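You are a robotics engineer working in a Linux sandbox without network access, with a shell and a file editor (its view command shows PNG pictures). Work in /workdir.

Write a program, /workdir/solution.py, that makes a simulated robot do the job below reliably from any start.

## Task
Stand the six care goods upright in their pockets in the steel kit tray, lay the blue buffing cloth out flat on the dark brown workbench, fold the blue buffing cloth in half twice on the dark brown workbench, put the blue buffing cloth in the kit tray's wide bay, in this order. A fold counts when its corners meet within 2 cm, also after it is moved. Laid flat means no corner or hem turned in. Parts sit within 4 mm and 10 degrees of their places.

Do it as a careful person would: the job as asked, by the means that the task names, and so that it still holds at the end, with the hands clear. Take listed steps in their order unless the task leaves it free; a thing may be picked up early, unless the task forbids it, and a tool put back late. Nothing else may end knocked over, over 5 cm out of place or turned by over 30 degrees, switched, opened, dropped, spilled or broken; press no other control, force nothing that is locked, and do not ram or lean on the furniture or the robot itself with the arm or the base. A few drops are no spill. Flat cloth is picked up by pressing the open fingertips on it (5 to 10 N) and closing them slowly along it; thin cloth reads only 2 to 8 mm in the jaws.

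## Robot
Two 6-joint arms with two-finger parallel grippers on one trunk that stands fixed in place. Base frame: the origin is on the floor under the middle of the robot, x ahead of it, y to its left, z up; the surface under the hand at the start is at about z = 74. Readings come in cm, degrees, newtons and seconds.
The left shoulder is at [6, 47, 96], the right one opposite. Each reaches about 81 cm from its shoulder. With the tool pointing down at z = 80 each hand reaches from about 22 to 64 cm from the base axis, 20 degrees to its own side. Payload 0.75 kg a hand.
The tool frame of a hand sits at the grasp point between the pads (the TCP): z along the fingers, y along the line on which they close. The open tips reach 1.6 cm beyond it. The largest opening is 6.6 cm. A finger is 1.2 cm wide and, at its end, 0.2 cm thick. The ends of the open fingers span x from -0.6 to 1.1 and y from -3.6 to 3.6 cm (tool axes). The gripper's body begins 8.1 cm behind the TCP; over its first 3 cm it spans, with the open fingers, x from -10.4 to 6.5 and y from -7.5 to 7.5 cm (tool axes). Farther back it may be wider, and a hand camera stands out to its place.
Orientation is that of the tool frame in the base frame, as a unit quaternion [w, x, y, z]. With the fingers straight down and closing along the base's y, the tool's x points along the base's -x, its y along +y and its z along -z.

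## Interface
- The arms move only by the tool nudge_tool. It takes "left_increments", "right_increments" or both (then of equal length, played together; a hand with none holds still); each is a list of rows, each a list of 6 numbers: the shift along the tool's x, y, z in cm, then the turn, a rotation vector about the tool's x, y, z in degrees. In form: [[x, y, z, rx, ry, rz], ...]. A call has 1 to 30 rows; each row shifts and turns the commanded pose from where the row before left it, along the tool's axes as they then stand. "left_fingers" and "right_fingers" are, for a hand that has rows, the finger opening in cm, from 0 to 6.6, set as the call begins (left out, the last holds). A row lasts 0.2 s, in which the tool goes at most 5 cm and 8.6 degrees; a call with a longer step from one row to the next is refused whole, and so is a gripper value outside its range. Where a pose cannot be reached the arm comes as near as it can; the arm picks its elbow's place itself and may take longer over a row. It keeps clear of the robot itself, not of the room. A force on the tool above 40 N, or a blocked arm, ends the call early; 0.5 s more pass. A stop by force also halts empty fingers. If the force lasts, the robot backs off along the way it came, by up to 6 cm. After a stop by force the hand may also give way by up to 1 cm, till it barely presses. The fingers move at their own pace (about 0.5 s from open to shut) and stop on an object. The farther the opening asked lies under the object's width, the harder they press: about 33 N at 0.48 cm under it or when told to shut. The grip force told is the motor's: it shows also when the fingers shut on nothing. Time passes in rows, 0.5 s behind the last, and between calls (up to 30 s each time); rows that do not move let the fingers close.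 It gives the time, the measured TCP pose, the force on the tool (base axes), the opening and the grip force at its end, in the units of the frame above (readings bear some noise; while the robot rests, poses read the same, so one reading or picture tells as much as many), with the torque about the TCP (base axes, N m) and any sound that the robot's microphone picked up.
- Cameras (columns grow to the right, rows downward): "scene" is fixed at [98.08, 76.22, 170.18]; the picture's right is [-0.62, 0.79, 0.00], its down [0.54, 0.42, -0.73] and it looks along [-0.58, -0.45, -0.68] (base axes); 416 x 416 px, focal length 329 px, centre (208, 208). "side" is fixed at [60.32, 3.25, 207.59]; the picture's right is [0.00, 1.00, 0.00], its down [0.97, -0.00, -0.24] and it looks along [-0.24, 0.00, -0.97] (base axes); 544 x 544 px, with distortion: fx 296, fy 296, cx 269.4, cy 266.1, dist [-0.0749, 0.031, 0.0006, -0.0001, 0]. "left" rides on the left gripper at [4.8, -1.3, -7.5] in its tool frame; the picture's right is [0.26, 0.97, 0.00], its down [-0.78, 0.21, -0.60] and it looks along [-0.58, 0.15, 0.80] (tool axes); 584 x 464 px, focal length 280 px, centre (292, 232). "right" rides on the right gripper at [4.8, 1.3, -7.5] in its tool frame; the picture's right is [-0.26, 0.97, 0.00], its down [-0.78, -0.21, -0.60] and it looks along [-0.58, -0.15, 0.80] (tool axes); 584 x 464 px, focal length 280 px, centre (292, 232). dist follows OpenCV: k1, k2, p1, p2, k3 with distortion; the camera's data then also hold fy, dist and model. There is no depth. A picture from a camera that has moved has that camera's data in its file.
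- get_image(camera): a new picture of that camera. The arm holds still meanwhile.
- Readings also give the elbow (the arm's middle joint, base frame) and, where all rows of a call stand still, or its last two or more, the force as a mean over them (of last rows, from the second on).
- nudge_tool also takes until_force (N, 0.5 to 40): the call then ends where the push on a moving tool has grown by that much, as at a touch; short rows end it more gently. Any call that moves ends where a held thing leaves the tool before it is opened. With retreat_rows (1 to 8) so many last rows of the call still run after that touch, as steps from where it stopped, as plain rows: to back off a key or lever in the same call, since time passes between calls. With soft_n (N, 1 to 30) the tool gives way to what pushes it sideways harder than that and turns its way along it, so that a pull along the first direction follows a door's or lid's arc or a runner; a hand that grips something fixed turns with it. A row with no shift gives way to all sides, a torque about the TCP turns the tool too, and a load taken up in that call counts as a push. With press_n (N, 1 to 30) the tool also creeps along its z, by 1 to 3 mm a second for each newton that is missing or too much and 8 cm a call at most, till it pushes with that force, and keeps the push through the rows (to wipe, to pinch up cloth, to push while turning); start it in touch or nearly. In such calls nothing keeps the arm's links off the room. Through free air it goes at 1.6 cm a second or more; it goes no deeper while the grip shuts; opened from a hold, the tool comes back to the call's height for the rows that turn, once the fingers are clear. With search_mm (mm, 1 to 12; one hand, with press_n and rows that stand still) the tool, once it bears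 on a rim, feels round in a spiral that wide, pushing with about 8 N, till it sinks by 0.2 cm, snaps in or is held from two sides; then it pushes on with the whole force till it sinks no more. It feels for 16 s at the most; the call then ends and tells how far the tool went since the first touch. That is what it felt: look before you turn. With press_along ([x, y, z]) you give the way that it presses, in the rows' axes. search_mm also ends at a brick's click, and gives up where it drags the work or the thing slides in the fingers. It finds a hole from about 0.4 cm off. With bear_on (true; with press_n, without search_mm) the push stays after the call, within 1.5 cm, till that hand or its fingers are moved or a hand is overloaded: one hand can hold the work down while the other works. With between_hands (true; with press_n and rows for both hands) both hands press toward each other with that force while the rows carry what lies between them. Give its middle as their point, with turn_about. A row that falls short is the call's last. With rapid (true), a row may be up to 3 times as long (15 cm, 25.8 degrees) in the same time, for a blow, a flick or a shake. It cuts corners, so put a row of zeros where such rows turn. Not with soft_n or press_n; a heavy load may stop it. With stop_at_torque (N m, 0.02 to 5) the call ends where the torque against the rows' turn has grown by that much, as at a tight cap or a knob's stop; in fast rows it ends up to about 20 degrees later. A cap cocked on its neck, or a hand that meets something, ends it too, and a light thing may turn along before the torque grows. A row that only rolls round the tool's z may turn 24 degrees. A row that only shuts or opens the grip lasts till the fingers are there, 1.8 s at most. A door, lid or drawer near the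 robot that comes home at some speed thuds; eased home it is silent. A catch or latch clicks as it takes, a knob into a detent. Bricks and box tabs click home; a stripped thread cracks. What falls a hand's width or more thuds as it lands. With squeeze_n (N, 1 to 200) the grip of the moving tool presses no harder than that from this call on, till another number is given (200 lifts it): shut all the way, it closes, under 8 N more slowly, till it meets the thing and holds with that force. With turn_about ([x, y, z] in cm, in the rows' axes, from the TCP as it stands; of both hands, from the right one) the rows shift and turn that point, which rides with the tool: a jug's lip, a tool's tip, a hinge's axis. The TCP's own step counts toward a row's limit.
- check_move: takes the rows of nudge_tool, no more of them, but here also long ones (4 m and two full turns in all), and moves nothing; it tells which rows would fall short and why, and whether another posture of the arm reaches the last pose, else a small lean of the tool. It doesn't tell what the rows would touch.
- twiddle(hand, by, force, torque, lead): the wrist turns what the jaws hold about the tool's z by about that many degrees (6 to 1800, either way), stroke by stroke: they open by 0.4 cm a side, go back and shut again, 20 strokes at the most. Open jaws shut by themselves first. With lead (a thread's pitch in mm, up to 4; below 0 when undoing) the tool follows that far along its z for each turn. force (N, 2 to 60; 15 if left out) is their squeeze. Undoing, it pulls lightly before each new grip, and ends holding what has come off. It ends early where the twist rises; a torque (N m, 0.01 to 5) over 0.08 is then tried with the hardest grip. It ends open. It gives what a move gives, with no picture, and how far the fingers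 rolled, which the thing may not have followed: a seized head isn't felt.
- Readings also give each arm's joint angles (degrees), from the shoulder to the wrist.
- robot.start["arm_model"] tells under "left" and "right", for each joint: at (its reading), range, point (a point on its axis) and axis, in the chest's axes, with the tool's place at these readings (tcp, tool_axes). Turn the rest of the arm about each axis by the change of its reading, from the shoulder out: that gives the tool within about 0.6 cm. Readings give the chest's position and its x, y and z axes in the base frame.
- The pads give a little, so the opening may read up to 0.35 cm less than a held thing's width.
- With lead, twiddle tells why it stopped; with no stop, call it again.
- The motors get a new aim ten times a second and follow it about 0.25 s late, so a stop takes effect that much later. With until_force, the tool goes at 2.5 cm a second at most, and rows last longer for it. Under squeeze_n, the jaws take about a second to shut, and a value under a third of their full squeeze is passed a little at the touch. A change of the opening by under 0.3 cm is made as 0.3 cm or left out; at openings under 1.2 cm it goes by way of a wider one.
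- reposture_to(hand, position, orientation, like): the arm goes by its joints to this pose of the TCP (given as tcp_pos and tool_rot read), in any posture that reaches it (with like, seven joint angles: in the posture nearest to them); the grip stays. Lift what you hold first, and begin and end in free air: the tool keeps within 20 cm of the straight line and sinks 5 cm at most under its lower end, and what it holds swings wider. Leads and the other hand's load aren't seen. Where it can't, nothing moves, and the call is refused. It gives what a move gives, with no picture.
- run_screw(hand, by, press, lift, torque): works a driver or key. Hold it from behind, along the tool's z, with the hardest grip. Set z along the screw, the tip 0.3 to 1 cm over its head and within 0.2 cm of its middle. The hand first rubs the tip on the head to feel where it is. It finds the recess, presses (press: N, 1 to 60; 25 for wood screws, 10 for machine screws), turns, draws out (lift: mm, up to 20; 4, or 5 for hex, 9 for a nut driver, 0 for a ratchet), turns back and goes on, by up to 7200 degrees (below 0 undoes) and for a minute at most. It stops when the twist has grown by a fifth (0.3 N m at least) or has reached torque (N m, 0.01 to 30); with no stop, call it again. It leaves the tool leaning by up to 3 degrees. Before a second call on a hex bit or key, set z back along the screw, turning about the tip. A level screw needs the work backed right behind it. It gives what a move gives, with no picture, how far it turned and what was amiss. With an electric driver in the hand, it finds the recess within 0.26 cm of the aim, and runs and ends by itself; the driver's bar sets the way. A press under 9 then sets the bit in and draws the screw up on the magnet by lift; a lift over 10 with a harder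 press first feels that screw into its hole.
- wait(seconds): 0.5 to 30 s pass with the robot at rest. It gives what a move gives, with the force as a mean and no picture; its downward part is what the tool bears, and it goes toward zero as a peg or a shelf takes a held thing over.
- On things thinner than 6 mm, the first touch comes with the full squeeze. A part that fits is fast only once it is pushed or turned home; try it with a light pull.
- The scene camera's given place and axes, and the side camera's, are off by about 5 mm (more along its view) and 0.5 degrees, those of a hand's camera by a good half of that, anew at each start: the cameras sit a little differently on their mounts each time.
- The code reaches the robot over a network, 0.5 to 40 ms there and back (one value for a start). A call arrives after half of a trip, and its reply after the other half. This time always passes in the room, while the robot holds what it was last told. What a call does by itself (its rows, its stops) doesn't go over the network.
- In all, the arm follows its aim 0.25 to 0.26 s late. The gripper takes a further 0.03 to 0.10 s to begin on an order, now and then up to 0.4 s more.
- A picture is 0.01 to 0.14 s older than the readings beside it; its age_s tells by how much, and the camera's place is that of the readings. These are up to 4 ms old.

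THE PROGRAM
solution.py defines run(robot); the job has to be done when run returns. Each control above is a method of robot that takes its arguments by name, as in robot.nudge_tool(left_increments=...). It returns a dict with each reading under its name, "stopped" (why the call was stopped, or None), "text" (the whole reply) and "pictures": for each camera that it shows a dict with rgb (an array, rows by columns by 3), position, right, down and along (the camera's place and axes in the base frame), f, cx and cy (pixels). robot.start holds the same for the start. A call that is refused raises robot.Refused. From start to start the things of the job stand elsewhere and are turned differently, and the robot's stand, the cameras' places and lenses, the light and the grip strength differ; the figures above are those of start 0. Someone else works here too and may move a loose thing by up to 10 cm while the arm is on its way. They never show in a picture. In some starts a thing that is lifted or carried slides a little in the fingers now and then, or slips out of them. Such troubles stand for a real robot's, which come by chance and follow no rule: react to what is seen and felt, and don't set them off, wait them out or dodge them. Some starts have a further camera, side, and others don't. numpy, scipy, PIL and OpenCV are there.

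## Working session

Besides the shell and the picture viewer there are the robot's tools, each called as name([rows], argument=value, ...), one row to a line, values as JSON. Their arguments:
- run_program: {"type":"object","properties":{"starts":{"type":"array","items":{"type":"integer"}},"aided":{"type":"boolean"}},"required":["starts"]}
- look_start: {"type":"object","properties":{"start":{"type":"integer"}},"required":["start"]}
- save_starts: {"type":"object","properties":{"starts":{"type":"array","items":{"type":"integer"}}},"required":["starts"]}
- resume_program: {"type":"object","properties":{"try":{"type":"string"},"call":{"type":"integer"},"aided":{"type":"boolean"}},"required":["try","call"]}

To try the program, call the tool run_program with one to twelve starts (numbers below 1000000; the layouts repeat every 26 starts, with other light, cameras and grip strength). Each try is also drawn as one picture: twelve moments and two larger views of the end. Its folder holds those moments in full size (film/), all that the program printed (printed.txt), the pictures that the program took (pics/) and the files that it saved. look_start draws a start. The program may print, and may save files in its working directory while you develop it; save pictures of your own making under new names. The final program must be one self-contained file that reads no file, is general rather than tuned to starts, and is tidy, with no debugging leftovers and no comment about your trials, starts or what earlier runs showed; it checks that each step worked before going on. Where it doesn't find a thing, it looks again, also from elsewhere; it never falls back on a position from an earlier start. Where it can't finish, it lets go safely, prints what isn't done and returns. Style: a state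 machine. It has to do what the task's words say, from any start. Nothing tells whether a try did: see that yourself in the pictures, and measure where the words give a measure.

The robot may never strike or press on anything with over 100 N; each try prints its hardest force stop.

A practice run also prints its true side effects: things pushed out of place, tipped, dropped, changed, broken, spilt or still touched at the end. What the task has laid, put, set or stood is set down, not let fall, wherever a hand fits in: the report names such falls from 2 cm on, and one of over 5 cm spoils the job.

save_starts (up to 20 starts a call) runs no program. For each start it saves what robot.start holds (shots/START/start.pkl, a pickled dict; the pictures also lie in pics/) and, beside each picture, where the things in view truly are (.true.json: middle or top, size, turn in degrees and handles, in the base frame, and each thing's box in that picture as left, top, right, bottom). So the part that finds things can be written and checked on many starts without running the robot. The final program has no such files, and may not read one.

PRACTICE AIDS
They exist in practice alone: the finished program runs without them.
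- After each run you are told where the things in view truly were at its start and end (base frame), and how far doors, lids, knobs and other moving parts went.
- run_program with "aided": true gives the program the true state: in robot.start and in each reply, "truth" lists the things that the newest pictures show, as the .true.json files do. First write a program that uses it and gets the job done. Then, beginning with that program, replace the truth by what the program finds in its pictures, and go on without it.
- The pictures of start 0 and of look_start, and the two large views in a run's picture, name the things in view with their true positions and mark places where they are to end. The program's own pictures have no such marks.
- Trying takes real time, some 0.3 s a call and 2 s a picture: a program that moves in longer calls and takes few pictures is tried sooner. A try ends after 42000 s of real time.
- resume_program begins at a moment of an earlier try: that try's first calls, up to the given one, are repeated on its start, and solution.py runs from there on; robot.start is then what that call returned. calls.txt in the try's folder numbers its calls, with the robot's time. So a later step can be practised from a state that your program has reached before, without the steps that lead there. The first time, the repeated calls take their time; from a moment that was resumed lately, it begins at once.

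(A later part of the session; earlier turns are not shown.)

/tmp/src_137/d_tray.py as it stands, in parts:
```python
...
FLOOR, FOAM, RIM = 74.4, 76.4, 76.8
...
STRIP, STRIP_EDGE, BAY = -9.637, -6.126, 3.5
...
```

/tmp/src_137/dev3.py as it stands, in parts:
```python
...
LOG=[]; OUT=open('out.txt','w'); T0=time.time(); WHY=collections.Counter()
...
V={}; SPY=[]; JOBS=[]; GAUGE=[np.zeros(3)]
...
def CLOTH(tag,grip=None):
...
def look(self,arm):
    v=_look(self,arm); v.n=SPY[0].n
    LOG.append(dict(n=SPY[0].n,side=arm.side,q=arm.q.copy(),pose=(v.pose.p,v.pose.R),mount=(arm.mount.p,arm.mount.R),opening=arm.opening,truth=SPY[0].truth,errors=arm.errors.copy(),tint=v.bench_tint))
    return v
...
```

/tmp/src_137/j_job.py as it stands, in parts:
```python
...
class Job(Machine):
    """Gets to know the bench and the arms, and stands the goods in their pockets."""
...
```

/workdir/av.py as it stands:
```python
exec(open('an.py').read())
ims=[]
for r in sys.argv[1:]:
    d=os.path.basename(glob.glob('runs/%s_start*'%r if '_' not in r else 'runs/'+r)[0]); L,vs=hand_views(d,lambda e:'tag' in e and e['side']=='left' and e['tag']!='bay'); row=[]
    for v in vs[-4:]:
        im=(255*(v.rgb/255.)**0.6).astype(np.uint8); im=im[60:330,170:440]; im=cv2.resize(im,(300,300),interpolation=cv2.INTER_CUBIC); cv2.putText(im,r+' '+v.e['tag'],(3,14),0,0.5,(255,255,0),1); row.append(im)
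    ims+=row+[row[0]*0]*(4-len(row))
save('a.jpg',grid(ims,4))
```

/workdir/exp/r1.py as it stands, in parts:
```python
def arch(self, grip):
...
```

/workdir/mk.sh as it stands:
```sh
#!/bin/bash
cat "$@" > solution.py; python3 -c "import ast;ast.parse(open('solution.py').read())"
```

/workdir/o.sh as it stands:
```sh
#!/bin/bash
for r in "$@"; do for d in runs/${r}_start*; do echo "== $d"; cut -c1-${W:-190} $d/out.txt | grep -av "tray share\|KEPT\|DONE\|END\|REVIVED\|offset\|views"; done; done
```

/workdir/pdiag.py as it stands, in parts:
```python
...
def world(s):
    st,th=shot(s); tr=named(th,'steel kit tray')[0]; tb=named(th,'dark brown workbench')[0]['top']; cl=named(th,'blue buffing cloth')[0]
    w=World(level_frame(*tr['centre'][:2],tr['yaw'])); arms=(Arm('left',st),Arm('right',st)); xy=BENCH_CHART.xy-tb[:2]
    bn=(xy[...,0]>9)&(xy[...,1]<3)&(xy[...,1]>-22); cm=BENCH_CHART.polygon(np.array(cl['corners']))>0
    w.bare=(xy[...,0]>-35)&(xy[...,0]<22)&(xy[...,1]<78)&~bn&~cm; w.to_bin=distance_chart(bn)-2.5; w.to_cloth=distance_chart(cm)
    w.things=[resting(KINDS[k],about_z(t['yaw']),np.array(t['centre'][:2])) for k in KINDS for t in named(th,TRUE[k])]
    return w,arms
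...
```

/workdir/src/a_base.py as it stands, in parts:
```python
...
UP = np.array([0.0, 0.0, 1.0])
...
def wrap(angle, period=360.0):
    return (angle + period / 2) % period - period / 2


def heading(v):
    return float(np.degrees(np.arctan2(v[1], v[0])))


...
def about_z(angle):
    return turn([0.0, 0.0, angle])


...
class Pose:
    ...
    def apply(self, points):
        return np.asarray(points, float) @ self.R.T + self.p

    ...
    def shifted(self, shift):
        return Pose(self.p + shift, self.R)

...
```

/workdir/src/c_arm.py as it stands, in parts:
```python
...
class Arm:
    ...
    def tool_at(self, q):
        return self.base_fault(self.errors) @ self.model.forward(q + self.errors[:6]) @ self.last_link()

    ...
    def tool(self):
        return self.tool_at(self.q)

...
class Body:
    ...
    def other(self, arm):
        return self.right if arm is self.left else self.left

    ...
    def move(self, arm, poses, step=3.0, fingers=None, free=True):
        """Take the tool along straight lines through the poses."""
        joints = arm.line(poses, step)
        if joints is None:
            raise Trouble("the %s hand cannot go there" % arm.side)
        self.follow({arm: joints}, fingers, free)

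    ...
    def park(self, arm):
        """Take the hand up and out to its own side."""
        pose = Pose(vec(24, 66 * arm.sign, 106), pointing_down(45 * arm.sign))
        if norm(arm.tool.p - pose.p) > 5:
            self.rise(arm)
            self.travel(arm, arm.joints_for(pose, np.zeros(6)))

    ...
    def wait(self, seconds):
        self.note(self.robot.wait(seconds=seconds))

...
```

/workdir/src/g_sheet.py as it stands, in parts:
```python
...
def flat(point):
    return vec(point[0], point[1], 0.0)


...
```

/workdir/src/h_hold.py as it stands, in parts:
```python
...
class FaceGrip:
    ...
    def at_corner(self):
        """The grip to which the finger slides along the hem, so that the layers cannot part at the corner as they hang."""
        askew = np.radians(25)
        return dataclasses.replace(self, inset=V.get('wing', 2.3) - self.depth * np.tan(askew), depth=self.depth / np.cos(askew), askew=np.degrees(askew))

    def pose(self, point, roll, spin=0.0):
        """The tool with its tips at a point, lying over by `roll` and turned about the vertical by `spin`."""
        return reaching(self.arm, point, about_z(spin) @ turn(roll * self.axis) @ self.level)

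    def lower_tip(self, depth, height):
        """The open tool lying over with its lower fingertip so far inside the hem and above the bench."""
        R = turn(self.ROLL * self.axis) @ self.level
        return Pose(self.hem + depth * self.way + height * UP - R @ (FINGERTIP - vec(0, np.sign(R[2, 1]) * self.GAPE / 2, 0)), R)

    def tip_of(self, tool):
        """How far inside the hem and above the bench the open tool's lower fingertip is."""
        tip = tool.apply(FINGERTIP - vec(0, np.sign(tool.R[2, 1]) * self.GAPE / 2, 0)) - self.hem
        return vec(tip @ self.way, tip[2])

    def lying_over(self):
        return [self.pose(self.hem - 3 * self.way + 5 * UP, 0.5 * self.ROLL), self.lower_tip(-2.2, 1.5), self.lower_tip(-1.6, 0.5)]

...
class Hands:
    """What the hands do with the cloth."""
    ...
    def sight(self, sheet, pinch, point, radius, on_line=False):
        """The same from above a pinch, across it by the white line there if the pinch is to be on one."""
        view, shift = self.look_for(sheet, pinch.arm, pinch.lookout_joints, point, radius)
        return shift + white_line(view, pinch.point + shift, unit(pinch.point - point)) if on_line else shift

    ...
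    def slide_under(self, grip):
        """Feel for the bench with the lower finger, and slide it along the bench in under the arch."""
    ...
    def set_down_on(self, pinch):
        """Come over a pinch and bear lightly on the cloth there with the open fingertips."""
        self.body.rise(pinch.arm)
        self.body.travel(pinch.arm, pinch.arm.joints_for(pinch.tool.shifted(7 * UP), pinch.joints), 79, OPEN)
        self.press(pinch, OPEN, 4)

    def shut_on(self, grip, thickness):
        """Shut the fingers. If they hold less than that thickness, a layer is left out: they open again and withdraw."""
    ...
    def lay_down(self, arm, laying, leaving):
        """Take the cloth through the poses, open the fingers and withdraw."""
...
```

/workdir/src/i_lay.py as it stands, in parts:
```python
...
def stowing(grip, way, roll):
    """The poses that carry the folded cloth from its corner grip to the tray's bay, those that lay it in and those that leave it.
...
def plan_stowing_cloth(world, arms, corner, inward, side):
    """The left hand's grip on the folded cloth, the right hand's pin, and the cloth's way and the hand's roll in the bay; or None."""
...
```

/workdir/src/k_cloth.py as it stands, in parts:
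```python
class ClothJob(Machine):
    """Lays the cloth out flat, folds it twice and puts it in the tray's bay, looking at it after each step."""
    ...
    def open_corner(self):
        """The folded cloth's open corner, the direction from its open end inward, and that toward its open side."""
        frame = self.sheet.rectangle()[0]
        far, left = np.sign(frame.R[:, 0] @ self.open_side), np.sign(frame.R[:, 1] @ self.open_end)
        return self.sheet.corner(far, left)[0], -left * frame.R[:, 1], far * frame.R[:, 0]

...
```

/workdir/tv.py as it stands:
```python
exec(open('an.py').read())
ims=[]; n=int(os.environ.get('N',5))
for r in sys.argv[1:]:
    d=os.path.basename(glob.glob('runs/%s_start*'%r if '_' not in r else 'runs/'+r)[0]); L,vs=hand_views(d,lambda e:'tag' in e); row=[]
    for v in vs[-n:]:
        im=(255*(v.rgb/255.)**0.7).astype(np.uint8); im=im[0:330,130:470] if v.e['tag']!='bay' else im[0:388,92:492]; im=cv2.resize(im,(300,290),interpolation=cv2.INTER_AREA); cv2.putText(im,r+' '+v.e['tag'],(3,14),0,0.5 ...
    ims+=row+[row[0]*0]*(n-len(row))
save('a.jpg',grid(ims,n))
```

View /workdir/v/a.jpg

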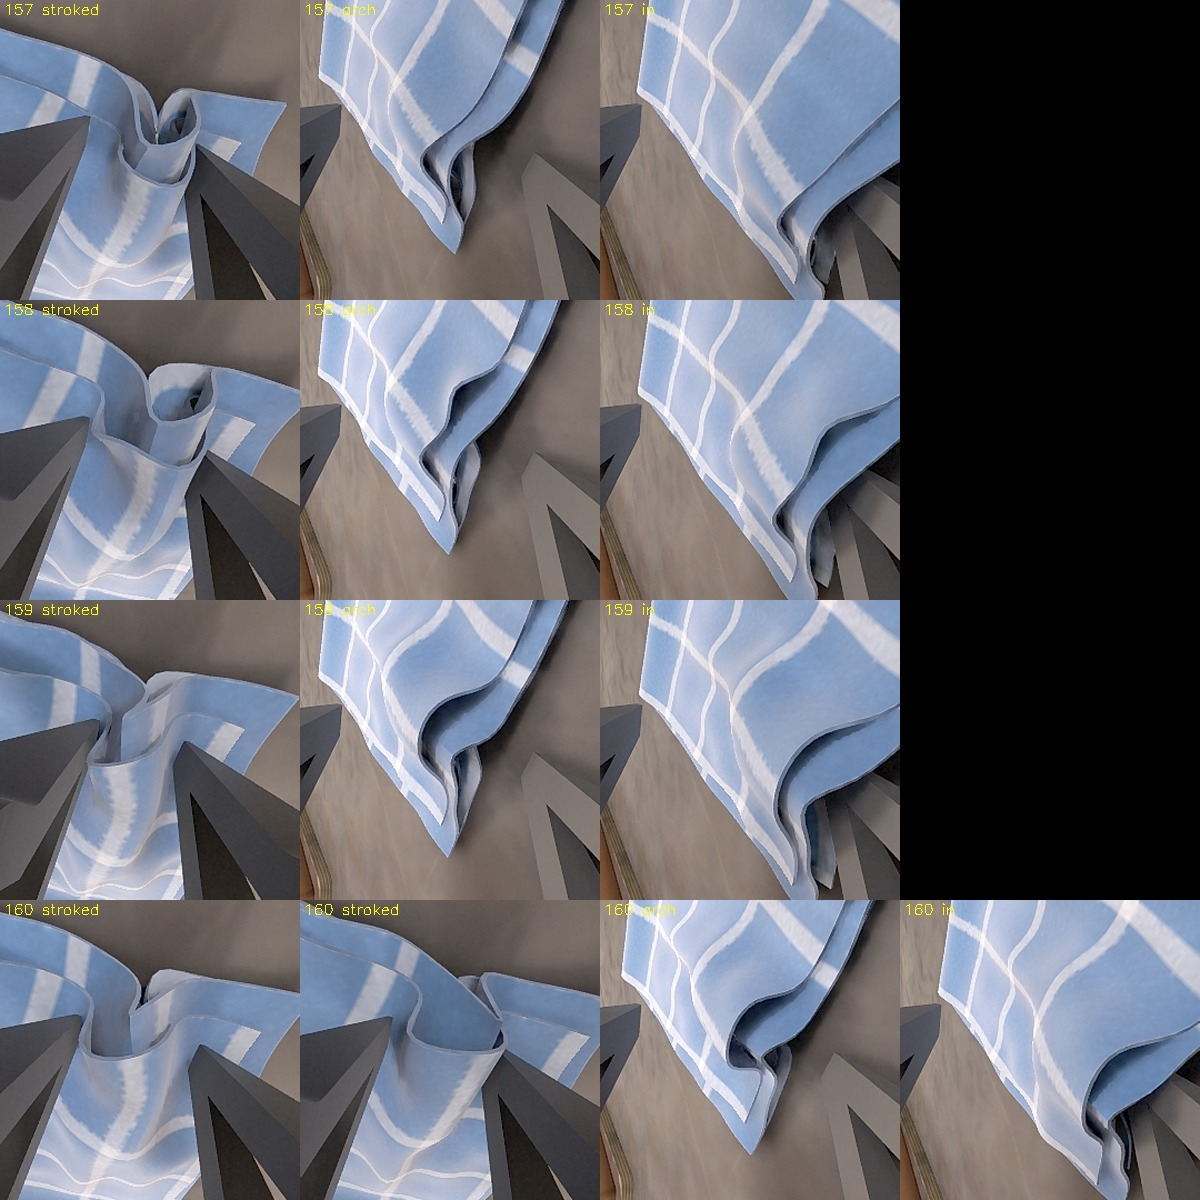

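```bash
cd /workdir; cat > exp/r2.py <<'E'
def get_under(self, sheet, grip):
    body, arm = self.body, grip.arm
    body.park(body.other(arm))
    grip = grip.shifted(self.sight(sheet, grip.stroke, grip.corner, 6.0)); self.arch(grip)
    grip=dataclasses.replace(grip,inset=V.get('enter',6.0))
    body.move(arm, grip.lying_over(), 2.5, grip.GAPE); self.slide_under(grip); CLOTH('in',grip)
    return grip
Hands.get_under=get_under
def lab(self):
    body, hands, arm = self.body, self.hands, self.left
    grip, pin, *placing = plan_stowing_cloth(self.world, self.arms, *self.open_corner())
    entry = hands.get_under(self.sheet, grip); grip=entry.at_corner()
    height = grip.tip_of(arm.tool_at(arm.goal))[1]+V.get('up',0)
    if V.get('pin',1): hands.set_down_on(pin)
    body.move(arm, [grip.lower_tip(grip.depth, height)], 0.6, free=False); CLOTH('in slid',entry)
    hands.shut_on(grip, 0.2)
    if V.get('pin',1): body.move(pin.arm, [pin.tool.shifted(3 * UP), pin.tool.shifted(10 * UP + 4 * grip.inward)], 2.0, free=False); body.park(pin.arm)
    carrying, laying, leaving = stowing(grip, *placing)
    body.move(arm, carrying, 2.5, free=False); body.wait(1.0); CLOTH('hang')
    body.move(arm, laying[:-2], 2.0, free=False); CLOTH('down'); body.look(arm); LOG[-1]['tag']='down'
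    hands.lay_down(arm, laying[-2:], leaving); CLOTH('FINAL')
    body.move(arm,[leaving[-1].shifted(6*UP)]); body.look(arm); LOG[-1]['tag']='laid'
lab.__name__='stow'; ClothJob.stow=lab
Job.finish=lambda s:None
E
cat > variants.txt <<'E'
depth4=2.1,wing=2.3
depth4=2.1,enter=4.2,wing=4.2,pin=0
depth4=2.1,enter=4.2,wing=3.0,pin=0
E
sed -i 's/vs\[-4:\]/vs[-5:]/; s/(4-len(row))/(5-len(row))/; s/grid(ims,4)/grid(ims,5)/' av.py; ./mk.sh src/[a-k]_*.py src/dev3.py exp/r2.py
```

```text
(no output)
```

resume_program(try="156_start9", call=316, aided=true)

```text
start 9: the program ran to its end; ended at 653 s after 40 calls; force stops 0; side effects: none; picture: runs/161_start9/film.png
truly, at the start (base frame, cm): steel kit tray middle [37.7, 30.6, 75.4], turned -90.0 degrees; polish bottle middle [58.1, 51.8, 78.4], turned -51.0 degrees; wax jar middle [66.2, 19.2, 76.0], turned 170.0 degrees; buffing bar middle [59.6, 37.8, 77.1], turned -96.0 degrees; buffing bar middle [75.8, 47.4, 77.1], turned 123.0 degrees; scouring block middle [58.9, 43.6, 76.3], turned 135.0 degrees; hand brush middle [54.4, 17.9, 76.5], turned -58.0 degrees; blue buffing cloth middle [44.3, -0.5, 76.3], its own corners [[46.8, -5.8, 74.1], [55.5, -4.8, 74.1], [48.4, -5.9, 78.7], [31.8, 4.2, 74.1]], 21% lying open; dark brown workbench top [60.0, -20.5, 74.0], turned -90.0 degrees; kit tray's wide bay top [37.7, 27.1, 74.4], turned -90.0 degrees; sleeve nut middle [88.9, 34.0, 93.5], turned -90.0 degrees; washer middle [89.9, 34.0, 93.0], turned -90.0 degrees
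truly, at the end (base frame, cm): steel kit tray middle [37.7, 30.6, 75.4], turned -90.0 degrees; polish bottle middle [58.1, 51.8, 78.4], turned -51.0 degrees; wax jar middle [66.2, 19.2, 76.0], turned 170.0 degrees; buffing bar middle [59.6, 37.8, 77.1], turned -96.0 degrees; buffing bar middle [75.8, 47.4, 77.1], turned 123.0 degrees; scouring block middle [58.9, 43.6, 76.3], turned 135.0 degrees; hand brush middle [54.4, 17.9, 76.5], turned -58.0 degrees; blue buffing cloth middle [38.2, 26.0, 75.2], its own corners [[34.1, 18.5, 74.5], [48.1, 19.3, 74.5], [49.0, 19.4, 75.1], [47.5, 19.6, 75.2]], 26% lying open; dark brown workbench top [60.0, -20.5, 74.0], turned -90.0 degrees; kit tray's wide bay top [37.7, 27.1, 74.4], turned -90.0 degrees; sleeve nut middle [89.0, 12.6, 93.5], turned -90.0 degrees; washer middle [89.9, 12.6, 93.0], turned -90.0 degrees; sleeve nut middle [88.9, 34.0, 93.5], turned -90.0 degrees; sleeve nut middle [89.0, 12.6, 82.7], turned -90.0 degrees; washer middle [89.9, 34.0, 93.0], turned -90.0 degrees; sleeve nut middle [88.9, 34.0, 82.7], turned -90.0 degrees
```

resume_program(try="156_start9", call=316, aided=true)

```text
start 9: the program ran to its end; ended at 643 s after 37 calls; force stops 0; side effects: none; picture: runs/162_start9/film.png
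truly, at the start (base frame, cm): steel kit tray middle [37.7, 30.6, 75.4], turned -90.0 degrees; polish bottle middle [58.1, 51.8, 78.4], turned -51.0 degrees; wax jar middle [66.2, 19.2, 76.0], turned 170.0 degrees; buffing bar middle [59.6, 37.8, 77.1], turned -96.0 degrees; buffing bar middle [75.8, 47.4, 77.1], turned 123.0 degrees; scouring block middle [58.9, 43.6, 76.3], turned 135.0 degrees; hand brush middle [54.4, 17.9, 76.5], turned -58.0 degrees; blue buffing cloth middle [44.3, -0.5, 76.3], its own corners [[46.8, -5.8, 74.1], [55.5, -4.8, 74.1], [48.4, -5.9, 78.7], [31.8, 4.2, 74.1]], 21% lying open; dark brown workbench top [60.0, -20.5, 74.0], turned -90.0 degrees; kit tray's wide bay top [37.7, 27.1, 74.4], turned -90.0 degrees; sleeve nut middle [88.9, 34.0, 93.5], turned -90.0 degrees; washer middle [89.9, 34.0, 93.0], turned -90.0 degrees
truly, at the end (base frame, cm): steel kit tray middle [37.7, 30.6, 75.4], turned -90.0 degrees; polish bottle middle [58.1, 51.8, 78.4], turned -51.0 degrees; wax jar middle [66.2, 19.2, 76.0], turned 170.0 degrees; buffing bar middle [59.6, 37.8, 77.1], turned -96.0 degrees; buffing bar middle [75.8, 47.4, 77.1], turned 123.0 degrees; scouring block middle [58.9, 43.6, 76.3], turned 135.0 degrees; hand brush middle [54.4, 17.9, 76.5], turned -58.0 degrees; blue buffing cloth middle [38.1, 27.1, 75.3], its own corners [[36.0, 21.3, 74.7], [46.9, 19.4, 74.5], [48.1, 19.4, 74.7], [47.1, 19.8, 75.0]], 25% lying open; dark brown workbench top [60.0, -20.5, 74.0], turned -90.0 degrees; kit tray's wide bay top [37.7, 27.1, 74.4], turned -90.0 degrees; sleeve nut middle [89.0, 12.6, 93.5], turned -90.0 degrees; sleeve nut middle [88.9, 34.0, 93.5], turned -90.0 degrees; washer middle [89.9, 12.6, 93.0], turned -90.0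 degrees; sleeve nut middle [89.0, 12.6, 82.7], turned -90.0 degrees; washer middle [89.9, 34.0, 93.0], turned -90.0 degrees; sleeve nut middle [88.9, 34.0, 82.7], turned -90.0 degrees
```

resume_program(try="156_start9", call=316, aided=true)

```text
start 9: the program ran to its end; ended at 642 s after 35 calls; force stops 0; side effects: none; picture: runs/163_start9/film.png
truly, at the start (base frame, cm): steel kit tray middle [37.7, 30.6, 75.4], turned -90.0 degrees; polish bottle middle [58.1, 51.8, 78.4], turned -51.0 degrees; wax jar middle [66.2, 19.2, 76.0], turned 170.0 degrees; buffing bar middle [59.6, 37.8, 77.1], turned -96.0 degrees; buffing bar middle [75.8, 47.4, 77.1], turned 123.0 degrees; scouring block middle [58.9, 43.6, 76.3], turned 135.0 degrees; hand brush middle [54.4, 17.9, 76.5], turned -58.0 degrees; blue buffing cloth middle [44.3, -0.5, 76.3], its own corners [[46.8, -5.8, 74.1], [55.5, -4.8, 74.1], [48.4, -5.9, 78.7], [31.8, 4.2, 74.1]], 21% lying open; dark brown workbench top [60.0, -20.5, 74.0], turned -90.0 degrees; kit tray's wide bay top [37.7, 27.1, 74.4], turned -90.0 degrees; sleeve nut middle [88.9, 34.0, 93.5], turned -90.0 degrees; washer middle [89.9, 34.0, 93.0], turned -90.0 degrees
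truly, at the end (base frame, cm): steel kit tray middle [37.7, 30.6, 75.4], turned -90.0 degrees; polish bottle middle [58.1, 51.8, 78.4], turned -51.0 degrees; wax jar middle [66.2, 19.2, 76.0], turned 170.0 degrees; buffing bar middle [59.6, 37.8, 77.1], turned -96.0 degrees; buffing bar middle [75.8, 47.4, 77.1], turned 123.0 degrees; scouring block middle [58.9, 43.6, 76.3], turned 135.0 degrees; hand brush middle [54.4, 17.9, 76.5], turned -58.0 degrees; blue buffing cloth middle [38.6, 26.5, 74.9], its own corners [[45.9, 19.6, 74.5], [46.9, 19.3, 76.5], [47.6, 19.2, 77.3], [46.7, 19.6, 77.2]], 26% lying open; dark brown workbench top [60.0, -20.5, 74.0], turned -90.0 degrees; kit tray's wide bay top [37.7, 27.1, 74.4], turned -90.0 degrees; sleeve nut middle [89.0, 12.6, 93.5], turned -90.0 degrees; sleeve nut middle [88.9, 34.0, 93.5], turned -90.0 degrees; washer middle [89.9, 12.6, 93.0], turned -90.0 degrees; sleeve nut middle [89.0, 12.6, 82.7], turned -90.0 degrees; washer middle [89.9, 34.0, 93.0], turned -90.0 degrees; sleeve nut middle [88.9, 34.0, 82.7], turned -90.0 degrees
```

```bash
cd /workdir && ./o.sh 161 162 163| grep -v "shape\|why\|touch\|  slid\|pressed"; python3 av.py 161 162 163
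```

```text
== runs/161_start9
[316 586s] VARIANT depth4=2.1,wing=2.3
[329 611s] TRUE arch in [ 0.1  0.7 -0.2  0.9] side [5.2 5.4 5.9 5.1] z [0.1 0.2 0.4 0.6] top 76.3 max 1.4
[332 616s]   in [2.21 0.88]
[333 616s] TRUE in in [ 0.4  0.8 -0.3  1. ] side [3.9 4.9 5.5 4.9] z [0.1 0.2 0.6 0.9] top 77.3 max 1.8
[338 626s] TRUE in slid in [1.8 1.7 0.4 1.5] side [5.7 6.2 6.5 5.9] z [0.9 1.7 2.7 2.7] top 76.7 max 2.4
[340 627s] TRUE shut 0.30 in [0.5 2.2 1.3 2. ] side [0.9 1.3 1.3 1. ] z [1.2 2.7 4.  3.3] top 78.0 max 2.9
[347 643s] TRUE hang x [ 1.2 -2.8 -3.  -3.5] y [-13.1 -13.3 -12.8 -13.2] z [ 8.7 33.9 35.3 34.4] top 109.7 max 26.9
[349 648s] TRUE down x [6.7 5.6 5.4 4.9] y [-6.6  4.6  5.1  4.7] z [0.1 6.4 7.8 6.9] top 82.2 max 14.1
[354 652s] TRUE FINAL x [8.6 7.7 7.6 7.4] y [-3.5 10.5 11.4  9.9] z [0.1 0.1 0.7 0.8] top 76.7 max 14.9
[356 653s] real 168.71561884880066
== runs/162_start9
[316 586s] VARIANT depth4=2.1,enter=4.2,wing=4.2,pin=0
[332 614s] TRUE arch in [ 0.3  0.9 -0.   1.1] side [3.6 3.8 4.2 3.3] z [0.1 0.2 0.5 0.6] top 76.6 max 1.4
[335 619s]   in [2.28 0.83]
[336 619s] TRUE in in [1.8 1.9 0.7 1.8] side [2.9 3.9 4.4 3.7] z [0.2 0.1 0.7 0.9] top 76.6 max 1.9
[338 622s] TRUE in slid in [1.8 2.  1.2 2.1] side [2.9 4.2 4.9 4.1] z [0.6 0.1 0.9 1. ] top 76.5 max 2.2
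[340 623s] TRUE shut 0.30 in [0.6 1.9 1.4 2.2] side [2.5 3.1 3.5 3.1] z [0.3 2.1 3.6 3.2] top 77.6 max 3.5
[344 633s] TRUE hang x [-0.2 -3.  -3.1 -3.5] y [-11.6 -12.9 -12.8 -13.4] z [11.9 33.8 35.3 34.6] top 109.7 max 23.6
[346 638s] TRUE down x [4.3 5.6 5.3 5. ] y [-4.1  4.6  4.7  4.2] z [0.3 6.3 7.8 7.2] top 82.2 max 11.6
[351 642s] TRUE FINAL x [5.8 7.7 7.6 7.2] y [-1.7  9.3 10.5  9.5] z [0.3 0.1 0.3 0.6] top 77.0 max 12.2
[353 643s] real 132.7452495098114
== runs/163_start9
[316 586s] VARIANT depth4=2.1,enter=4.2,wing=3.0,pin=0
[330 612s] TRUE arch in [ 0.3  1.1 -0.   1.1] side [3.7 3.9 4.4 3.4] z [0.1 0.2 0.3 0.6] top 76.6 max 1.5
[333 617s]   in [2.25 0.82]
[334 617s] TRUE in in [1.2 1.4 0.4 1.5] side [3.  3.9 4.3 3.8] z [0.3 1.5 2.2 2.2] top 77.4 max 2.4
[336 620s] TRUE in slid in [1.6 1.4 0.5 1.6] side [3.3 4.2 4.8 4.2] z [0.1 1.5 2.3 2.3] top 76.8 max 2.9
[338 621s] TRUE shut 0.38 in [3.5 1.9 1.5 2.3] side [1.7 2.  2.1 1.8] z [0.3 2.7 4.1 3.5] top 78.1 max 4.3
[342 631s] TRUE hang x [-2.8 -2.9 -3.4 -3.5] y [-13.7 -13.1 -13.2 -13.6] z [31.5 34.3 35.6 34.7] top 110.0 max 4.2
[344 636s] TRUE down x [5.6 5.5 5.2 5. ] y [4.2 4.8 4.9 4.3] z [3.9 6.7 8.  7.2] top 82.4 max 4.2
[349 641s] TRUE FINAL x [7.5 7.8 7.8 7.5] y [ 8.3  9.3 10.   9.1] z [0.1 2.1 2.9 2.8] top 77.3 max 3.3
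[351 642s] real 148.30670738220215
```

View /workdir/v/a.jpg

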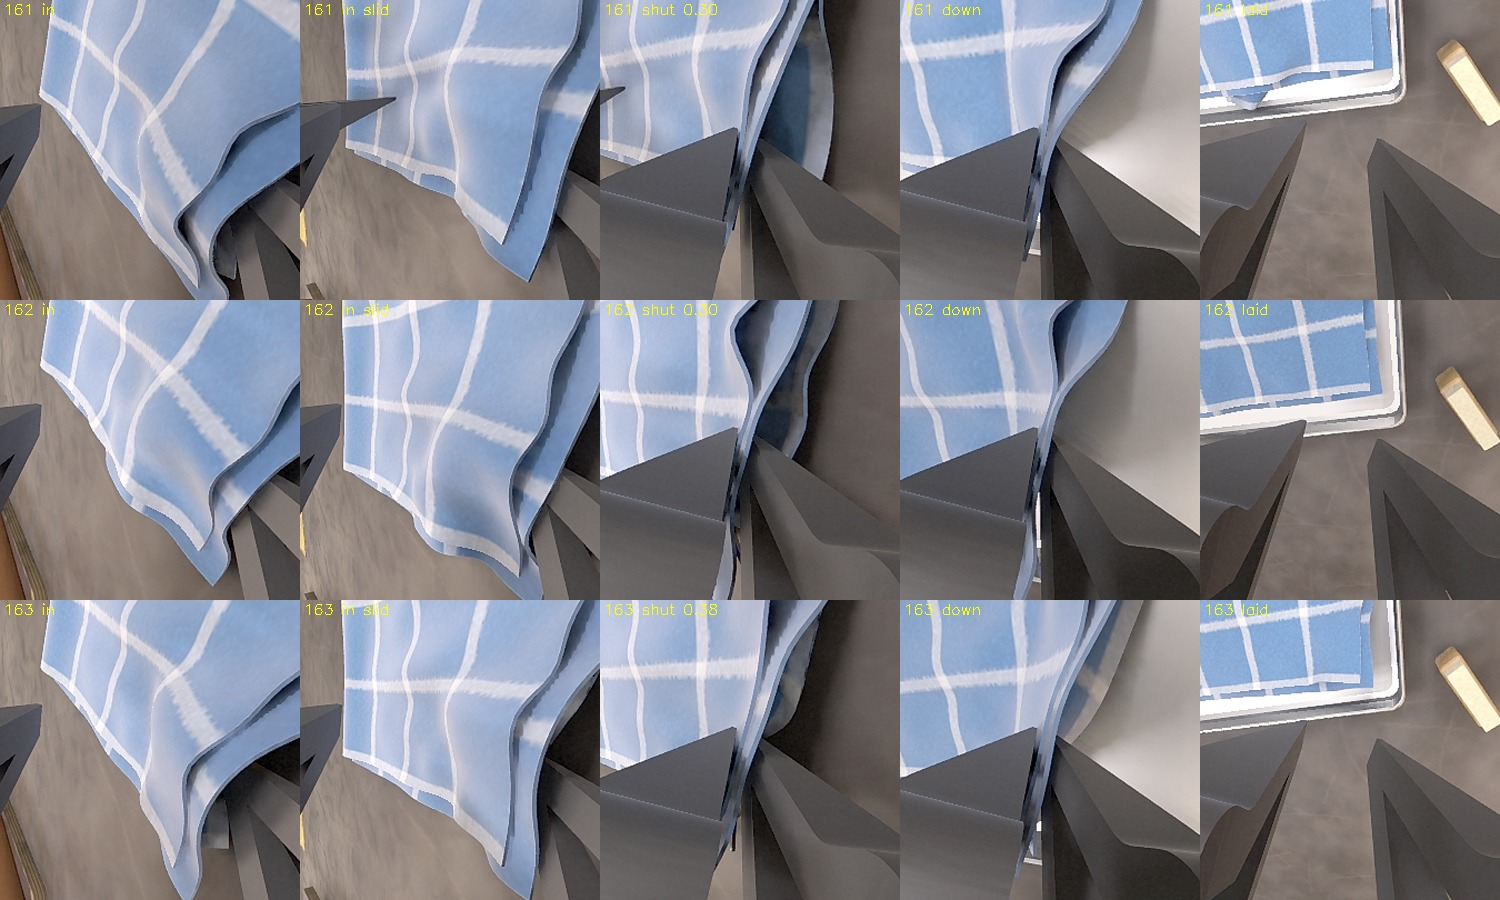

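```bash
cd /workdir; cat > exp/r3.py <<'E'
def lay6(grip,way,roll):
    tray=grip.world.tray; spin=wrap(heading(way*tray.R[:,1])-heading(grip.inward)); chi=np.cross(grip.side,grip.inward)[2]
    inward,side=(about_z(spin)@o for o in (grip.inward,grip.side)); sk=V.get('sk',15)*chi; back=about_z(sk)@inward
    end=tray.apply((BAY,0,FLOOR))-V.get('end',9.4)*inward+(V.get('wide',6.9)-grip.inset)*side+grip.depth*inward
    at=lambda b,h,r,s=0:grip.pose(end+b*back+h*UP+s*side,r,spin+V.get('tw',0)*chi)
    high=grip.hem+30*UP+8*grip.way; r0=V.get('r0',25)
    carrying=[grip.pose(grip.hem+6*UP+4*grip.way,45),grip.pose(grip.hem+15*UP+7*grip.way,35)]
    carrying+=[grip.pose(high+f*flat(end+21*back-high),r0,f*spin) for f in np.linspace(0,1,7)]
    laying=[at(*s,r0) for s in V.get('path',((21,21),(19,18.7),(15,15.5),(11,12),(6.5,8.3)))]
    return carrying,laying,[at(*s) for s in V.get('tail',((3.0,5,25),(0.6,2.8,30),(0,1.4,30)))],[at(-1.5,3,roll),at(-2.6,5.5,0.8*roll),at(-2.6,12,0.3*roll)]
def lab(self):
    body, hands, arm = self.body, self.hands, self.left
    grip, pin, *placing = plan_stowing_cloth(self.world, self.arms, *self.open_corner())
    grip = hands.get_under(self.sheet, dataclasses.replace(grip,inset=V.get('inset',6.0)))
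    hands.shut_on(grip, 0.2)
    carrying, laying, tail, leaving = lay6(grip, *placing)
    body.move(arm, carrying, 2.5, free=False); body.wait(1.0); CLOTH('hang'); body.look(arm); LOG[-1]['tag']='hang'
    body.move(arm, laying, 2.0, free=False); CLOTH('down'); body.look(arm); LOG[-1]['tag']='down'
    body.move(arm, tail[:-1], 2.0, free=False); CLOTH('down'); body.look(arm); LOG[-1]['tag']='low'
    hands.lay_down(arm, tail[-1:], leaving); CLOTH('FINAL')
    body.move(arm,[leaving[-1].shifted(6*UP)]); body.look(arm); LOG[-1]['tag']='laid'
lab.__name__='stow'; ClothJob.stow=lab
Job.finish=lambda s:None
E
cat > variants.txt <<'E'
depth4=2.2
depth4=2.2,inset=5.5,r0=5,path=((19,21),(17,18.7),(13,15),(9,11.5),(5.5,7.5)),tail=((4.5,5,-10),(2.2,3.4,-5),(0.6,2.2,15),(0,1.4,30))
E
./mk.sh src/[a-k]_*.py src/dev3.py exp/r3.py
```

```text
(no output)
```

resume_program(try="156_start9", call=316, aided=true)

```text
start 9: the program ran to its end; ended at 638 s after 36 calls; force stops 0; side effects: none; picture: runs/164_start9/film.png
truly, at the start (base frame, cm): steel kit tray middle [37.7, 30.6, 75.4], turned -90.0 degrees; polish bottle middle [58.1, 51.8, 78.4], turned -51.0 degrees; wax jar middle [66.2, 19.2, 76.0], turned 170.0 degrees; buffing bar middle [59.6, 37.8, 77.1], turned -96.0 degrees; buffing bar middle [75.8, 47.4, 77.1], turned 123.0 degrees; scouring block middle [58.9, 43.6, 76.3], turned 135.0 degrees; hand brush middle [54.4, 17.9, 76.5], turned -58.0 degrees; blue buffing cloth middle [44.3, -0.5, 76.3], its own corners [[46.8, -5.8, 74.1], [55.5, -4.8, 74.1], [48.4, -5.9, 78.7], [31.8, 4.2, 74.1]], 21% lying open; dark brown workbench top [60.0, -20.5, 74.0], turned -90.0 degrees; kit tray's wide bay top [37.7, 27.1, 74.4],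 turned -90.0 degrees; sleeve nut middle [88.9, 34.0, 93.5], turned -90.0 degrees; washer middle [89.9, 34.0, 93.0], turned -90.0 degrees
truly, at the end (base frame, cm): steel kit tray middle [37.7, 30.6, 75.4], turned -90.0 degrees; polish bottle middle [58.1, 51.8, 78.4], turned -51.0 degrees; wax jar middle [66.2, 19.2, 76.0], turned 170.0 degrees; buffing bar middle [59.6, 37.8, 77.1], turned -96.0 degrees; buffing bar middle [75.8, 47.4, 77.1], turned 123.0 degrees; scouring block middle [58.9, 43.6, 76.3], turned 135.0 degrees; hand brush middle [54.4, 17.9, 76.5], turned -58.0 degrees; blue buffing cloth middle [38.4, 27.4, 74.8], its own corners [[48.1, 21.9, 74.5], [48.0, 21.1, 74.5], [48.7, 20.7, 74.6], [47.4, 20.8, 74.9]], 26% lying open; dark brown workbench top [60.0, -20.5, 74.0], turned -90.0 degrees; kit tray's wide bay top [37.7, 27.1, 74.4], turned -90.0 degrees; sleeve nut middle [88.9, 34.0, 93.5], turned -90.0 degrees; sleeve nut middle [89.0, 12.6, 93.5], turned -90.0 degrees; washer middle [89.9, 34.0, 93.0], turned -90.0 degrees; sleeve nut middle [88.9, 34.0, 82.7], turned -90.0 degrees; washer middle [89.9, 12.6, 93.0], turned -90.0 degrees; sleeve nut middle [89.0, 12.6, 82.7], turned -90.0 degrees
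```

resume_program(try="156_start9", call=316, aided=true)

```text
start 9: the program ran to its end; ended at 641 s after 37 calls; force stops 0; side effects: none; picture: runs/165_start9/film.png
truly, at the start (base frame, cm): steel kit tray middle [37.7, 30.6, 75.4], turned -90.0 degrees; polish bottle middle [58.1, 51.8, 78.4], turned -51.0 degrees; wax jar middle [66.2, 19.2, 76.0], turned 170.0 degrees; buffing bar middle [59.6, 37.8, 77.1], turned -96.0 degrees; buffing bar middle [75.8, 47.4, 77.1], turned 123.0 degrees; scouring block middle [58.9, 43.6, 76.3], turned 135.0 degrees; hand brush middle [54.4, 17.9, 76.5], turned -58.0 degrees; blue buffing cloth middle [44.3, -0.5, 76.3], its own corners [[46.8, -5.8, 74.1], [55.5, -4.8, 74.1], [48.4, -5.9, 78.7], [31.8, 4.2, 74.1]], 21% lying open; dark brown workbench top [60.0, -20.5, 74.0], turned -90.0 degrees; kit tray's wide bay top [37.7, 27.1, 74.4], turned -90.0 degrees; sleeve nut middle [88.9, 34.0, 93.5], turned -90.0 degrees; washer middle [89.9, 34.0, 93.0], turned -90.0 degrees
truly, at the end (base frame, cm): steel kit tray middle [37.7, 30.6, 75.4], turned -90.0 degrees; polish bottle middle [58.1, 51.8, 78.4], turned -51.0 degrees; wax jar middle [66.2, 19.2, 76.0], turned 170.0 degrees; buffing bar middle [59.6, 37.8, 77.1], turned -96.0 degrees; buffing bar middle [75.8, 47.4, 77.1], turned 123.0 degrees; scouring block middle [58.9, 43.6, 76.3], turned 135.0 degrees; hand brush middle [54.4, 17.9, 76.5], turned -58.0 degrees; blue buffing cloth middle [38.5, 28.2, 74.9], its own corners [[45.2, 27.3, 74.5], [47.0, 23.8, 74.5], [47.2, 20.6, 74.5], [45.8, 20.8, 74.8]], 26% lying open; dark brown workbench top [60.0, -20.5, 74.0], turned -90.0 degrees; kit tray's wide bay top [37.7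, 27.1, 74.4], turned -90.0 degrees; sleeve nut middle [88.9, 34.0, 93.5], turned -90.0 degrees; sleeve nut middle [89.0, 12.6, 93.5], turned -90.0 degrees; washer middle [89.9, 34.0, 93.0], turned -90.0 degrees; sleeve nut middle [88.9, 34.0, 82.7], turned -90.0 degrees; washer middle [89.9, 12.6, 93.0], turned -90.0 degrees; sleeve nut middle [89.0, 12.6, 82.7], turned -90.0 degrees
```

```bash
cd /workdir && ./o.sh 164 165| grep -v "shape\|why\|touch\|  slid\|pressed"; N=5 python3 tv.py 164 165
```

```text
== runs/164_start9
[316 586s] VARIANT depth4=2.2
[330 612s] TRUE arch in [ 0.3  0.8 -0.2  0.9] side [4.9 5.2 5.6 4.6] z [0.1 0.2 0.5 0.6] top 76.5 max 1.5
[333 617s]   in [2.23 0.8 ]
[335 618s] TRUE shut 0.36 in [0.6 0.8 0.1 1.2] side [3.7 5.  5.8 5.5] z [0.1 1.5 2.6 2.2] top 77.1 max 3.3
[339 627s] TRUE hang x [-1.9 -0.5  0.4  0.2] y [ -9.7  -9.7  -9.8 -10.9] z [29.3 29.8 31.2 30.1] top 106.1 max 3.0
[342 631s] TRUE down x [2.1 3.3 4.4 4.1] y [4.5 4.3 4.  3.1] z [ 7.6  8.4 10.   8.9] top 84.8 max 3.4
[345 633s] TRUE down x [4.2 5.2 6.2 5.9] y [9.8 9.5 9.5 8.7] z [1.1 2.6 4.3 3.6] top 79.2 max 3.8
[350 637s] TRUE FINAL x [5.1 5.9 6.3 6.2] y [10.4 10.4 11.1  9.8] z [0.1 0.1 0.2 0.5] top 76.5 max 1.4
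[352 638s] real 158.6242232322693
== runs/165_start9
[316 586s] VARIANT depth4=2.2,inset=5.5,r0=5,path=((19,21),(17,18.7),(13,15),(9,11.5),(5.5,7.5)),tail=((4.5,5,-10),(2.2,3.4,-5),(0.6,2.2,15),(0,1.4,30))
[331 613s] TRUE arch in [0.6 1.1 0.1 1.4] side [4.3 4.7 5.1 4.8] z [0.1 0.2 0.3 0.6] top 76.4 max 1.3
[334 618s]   in [2.28 0.91]
[336 619s] TRUE shut 0.40 in [1.2 0.9 0.2 1.3] side [2.1 4.7 5.1 4.8] z [0.1 0.7 2.2 1.8] top 77.0 max 3.8
[340 629s] TRUE hang x [-4.7 -0.4  1.   0.6] y [-10.4 -10.2 -12.  -12.5] z [28.  29.9 31.7 30.6] top 106.2 max 7.0
[343 633s] TRUE down x [-1.1  3.1  5.2  4.8] y [4.  5.  2.  1.8] z [5.2 7.3 9.7 8.7] top 84.2 max 8.0
[346 635s] TRUE down x [-0.1  3.2  6.6  6.1] y [7.5 9.1 8.  7.4] z [0.1 1.1 4.2 3.3] top 78.9 max 7.9
[351 640s] TRUE FINAL x [-0.2  3.3  6.4  6.3] y [7.5 9.3 9.6 8.2] z [0.1 0.1 0.1 0.4] top 76.5 max 7.0
[353 641s] real 182.51894736289978
```

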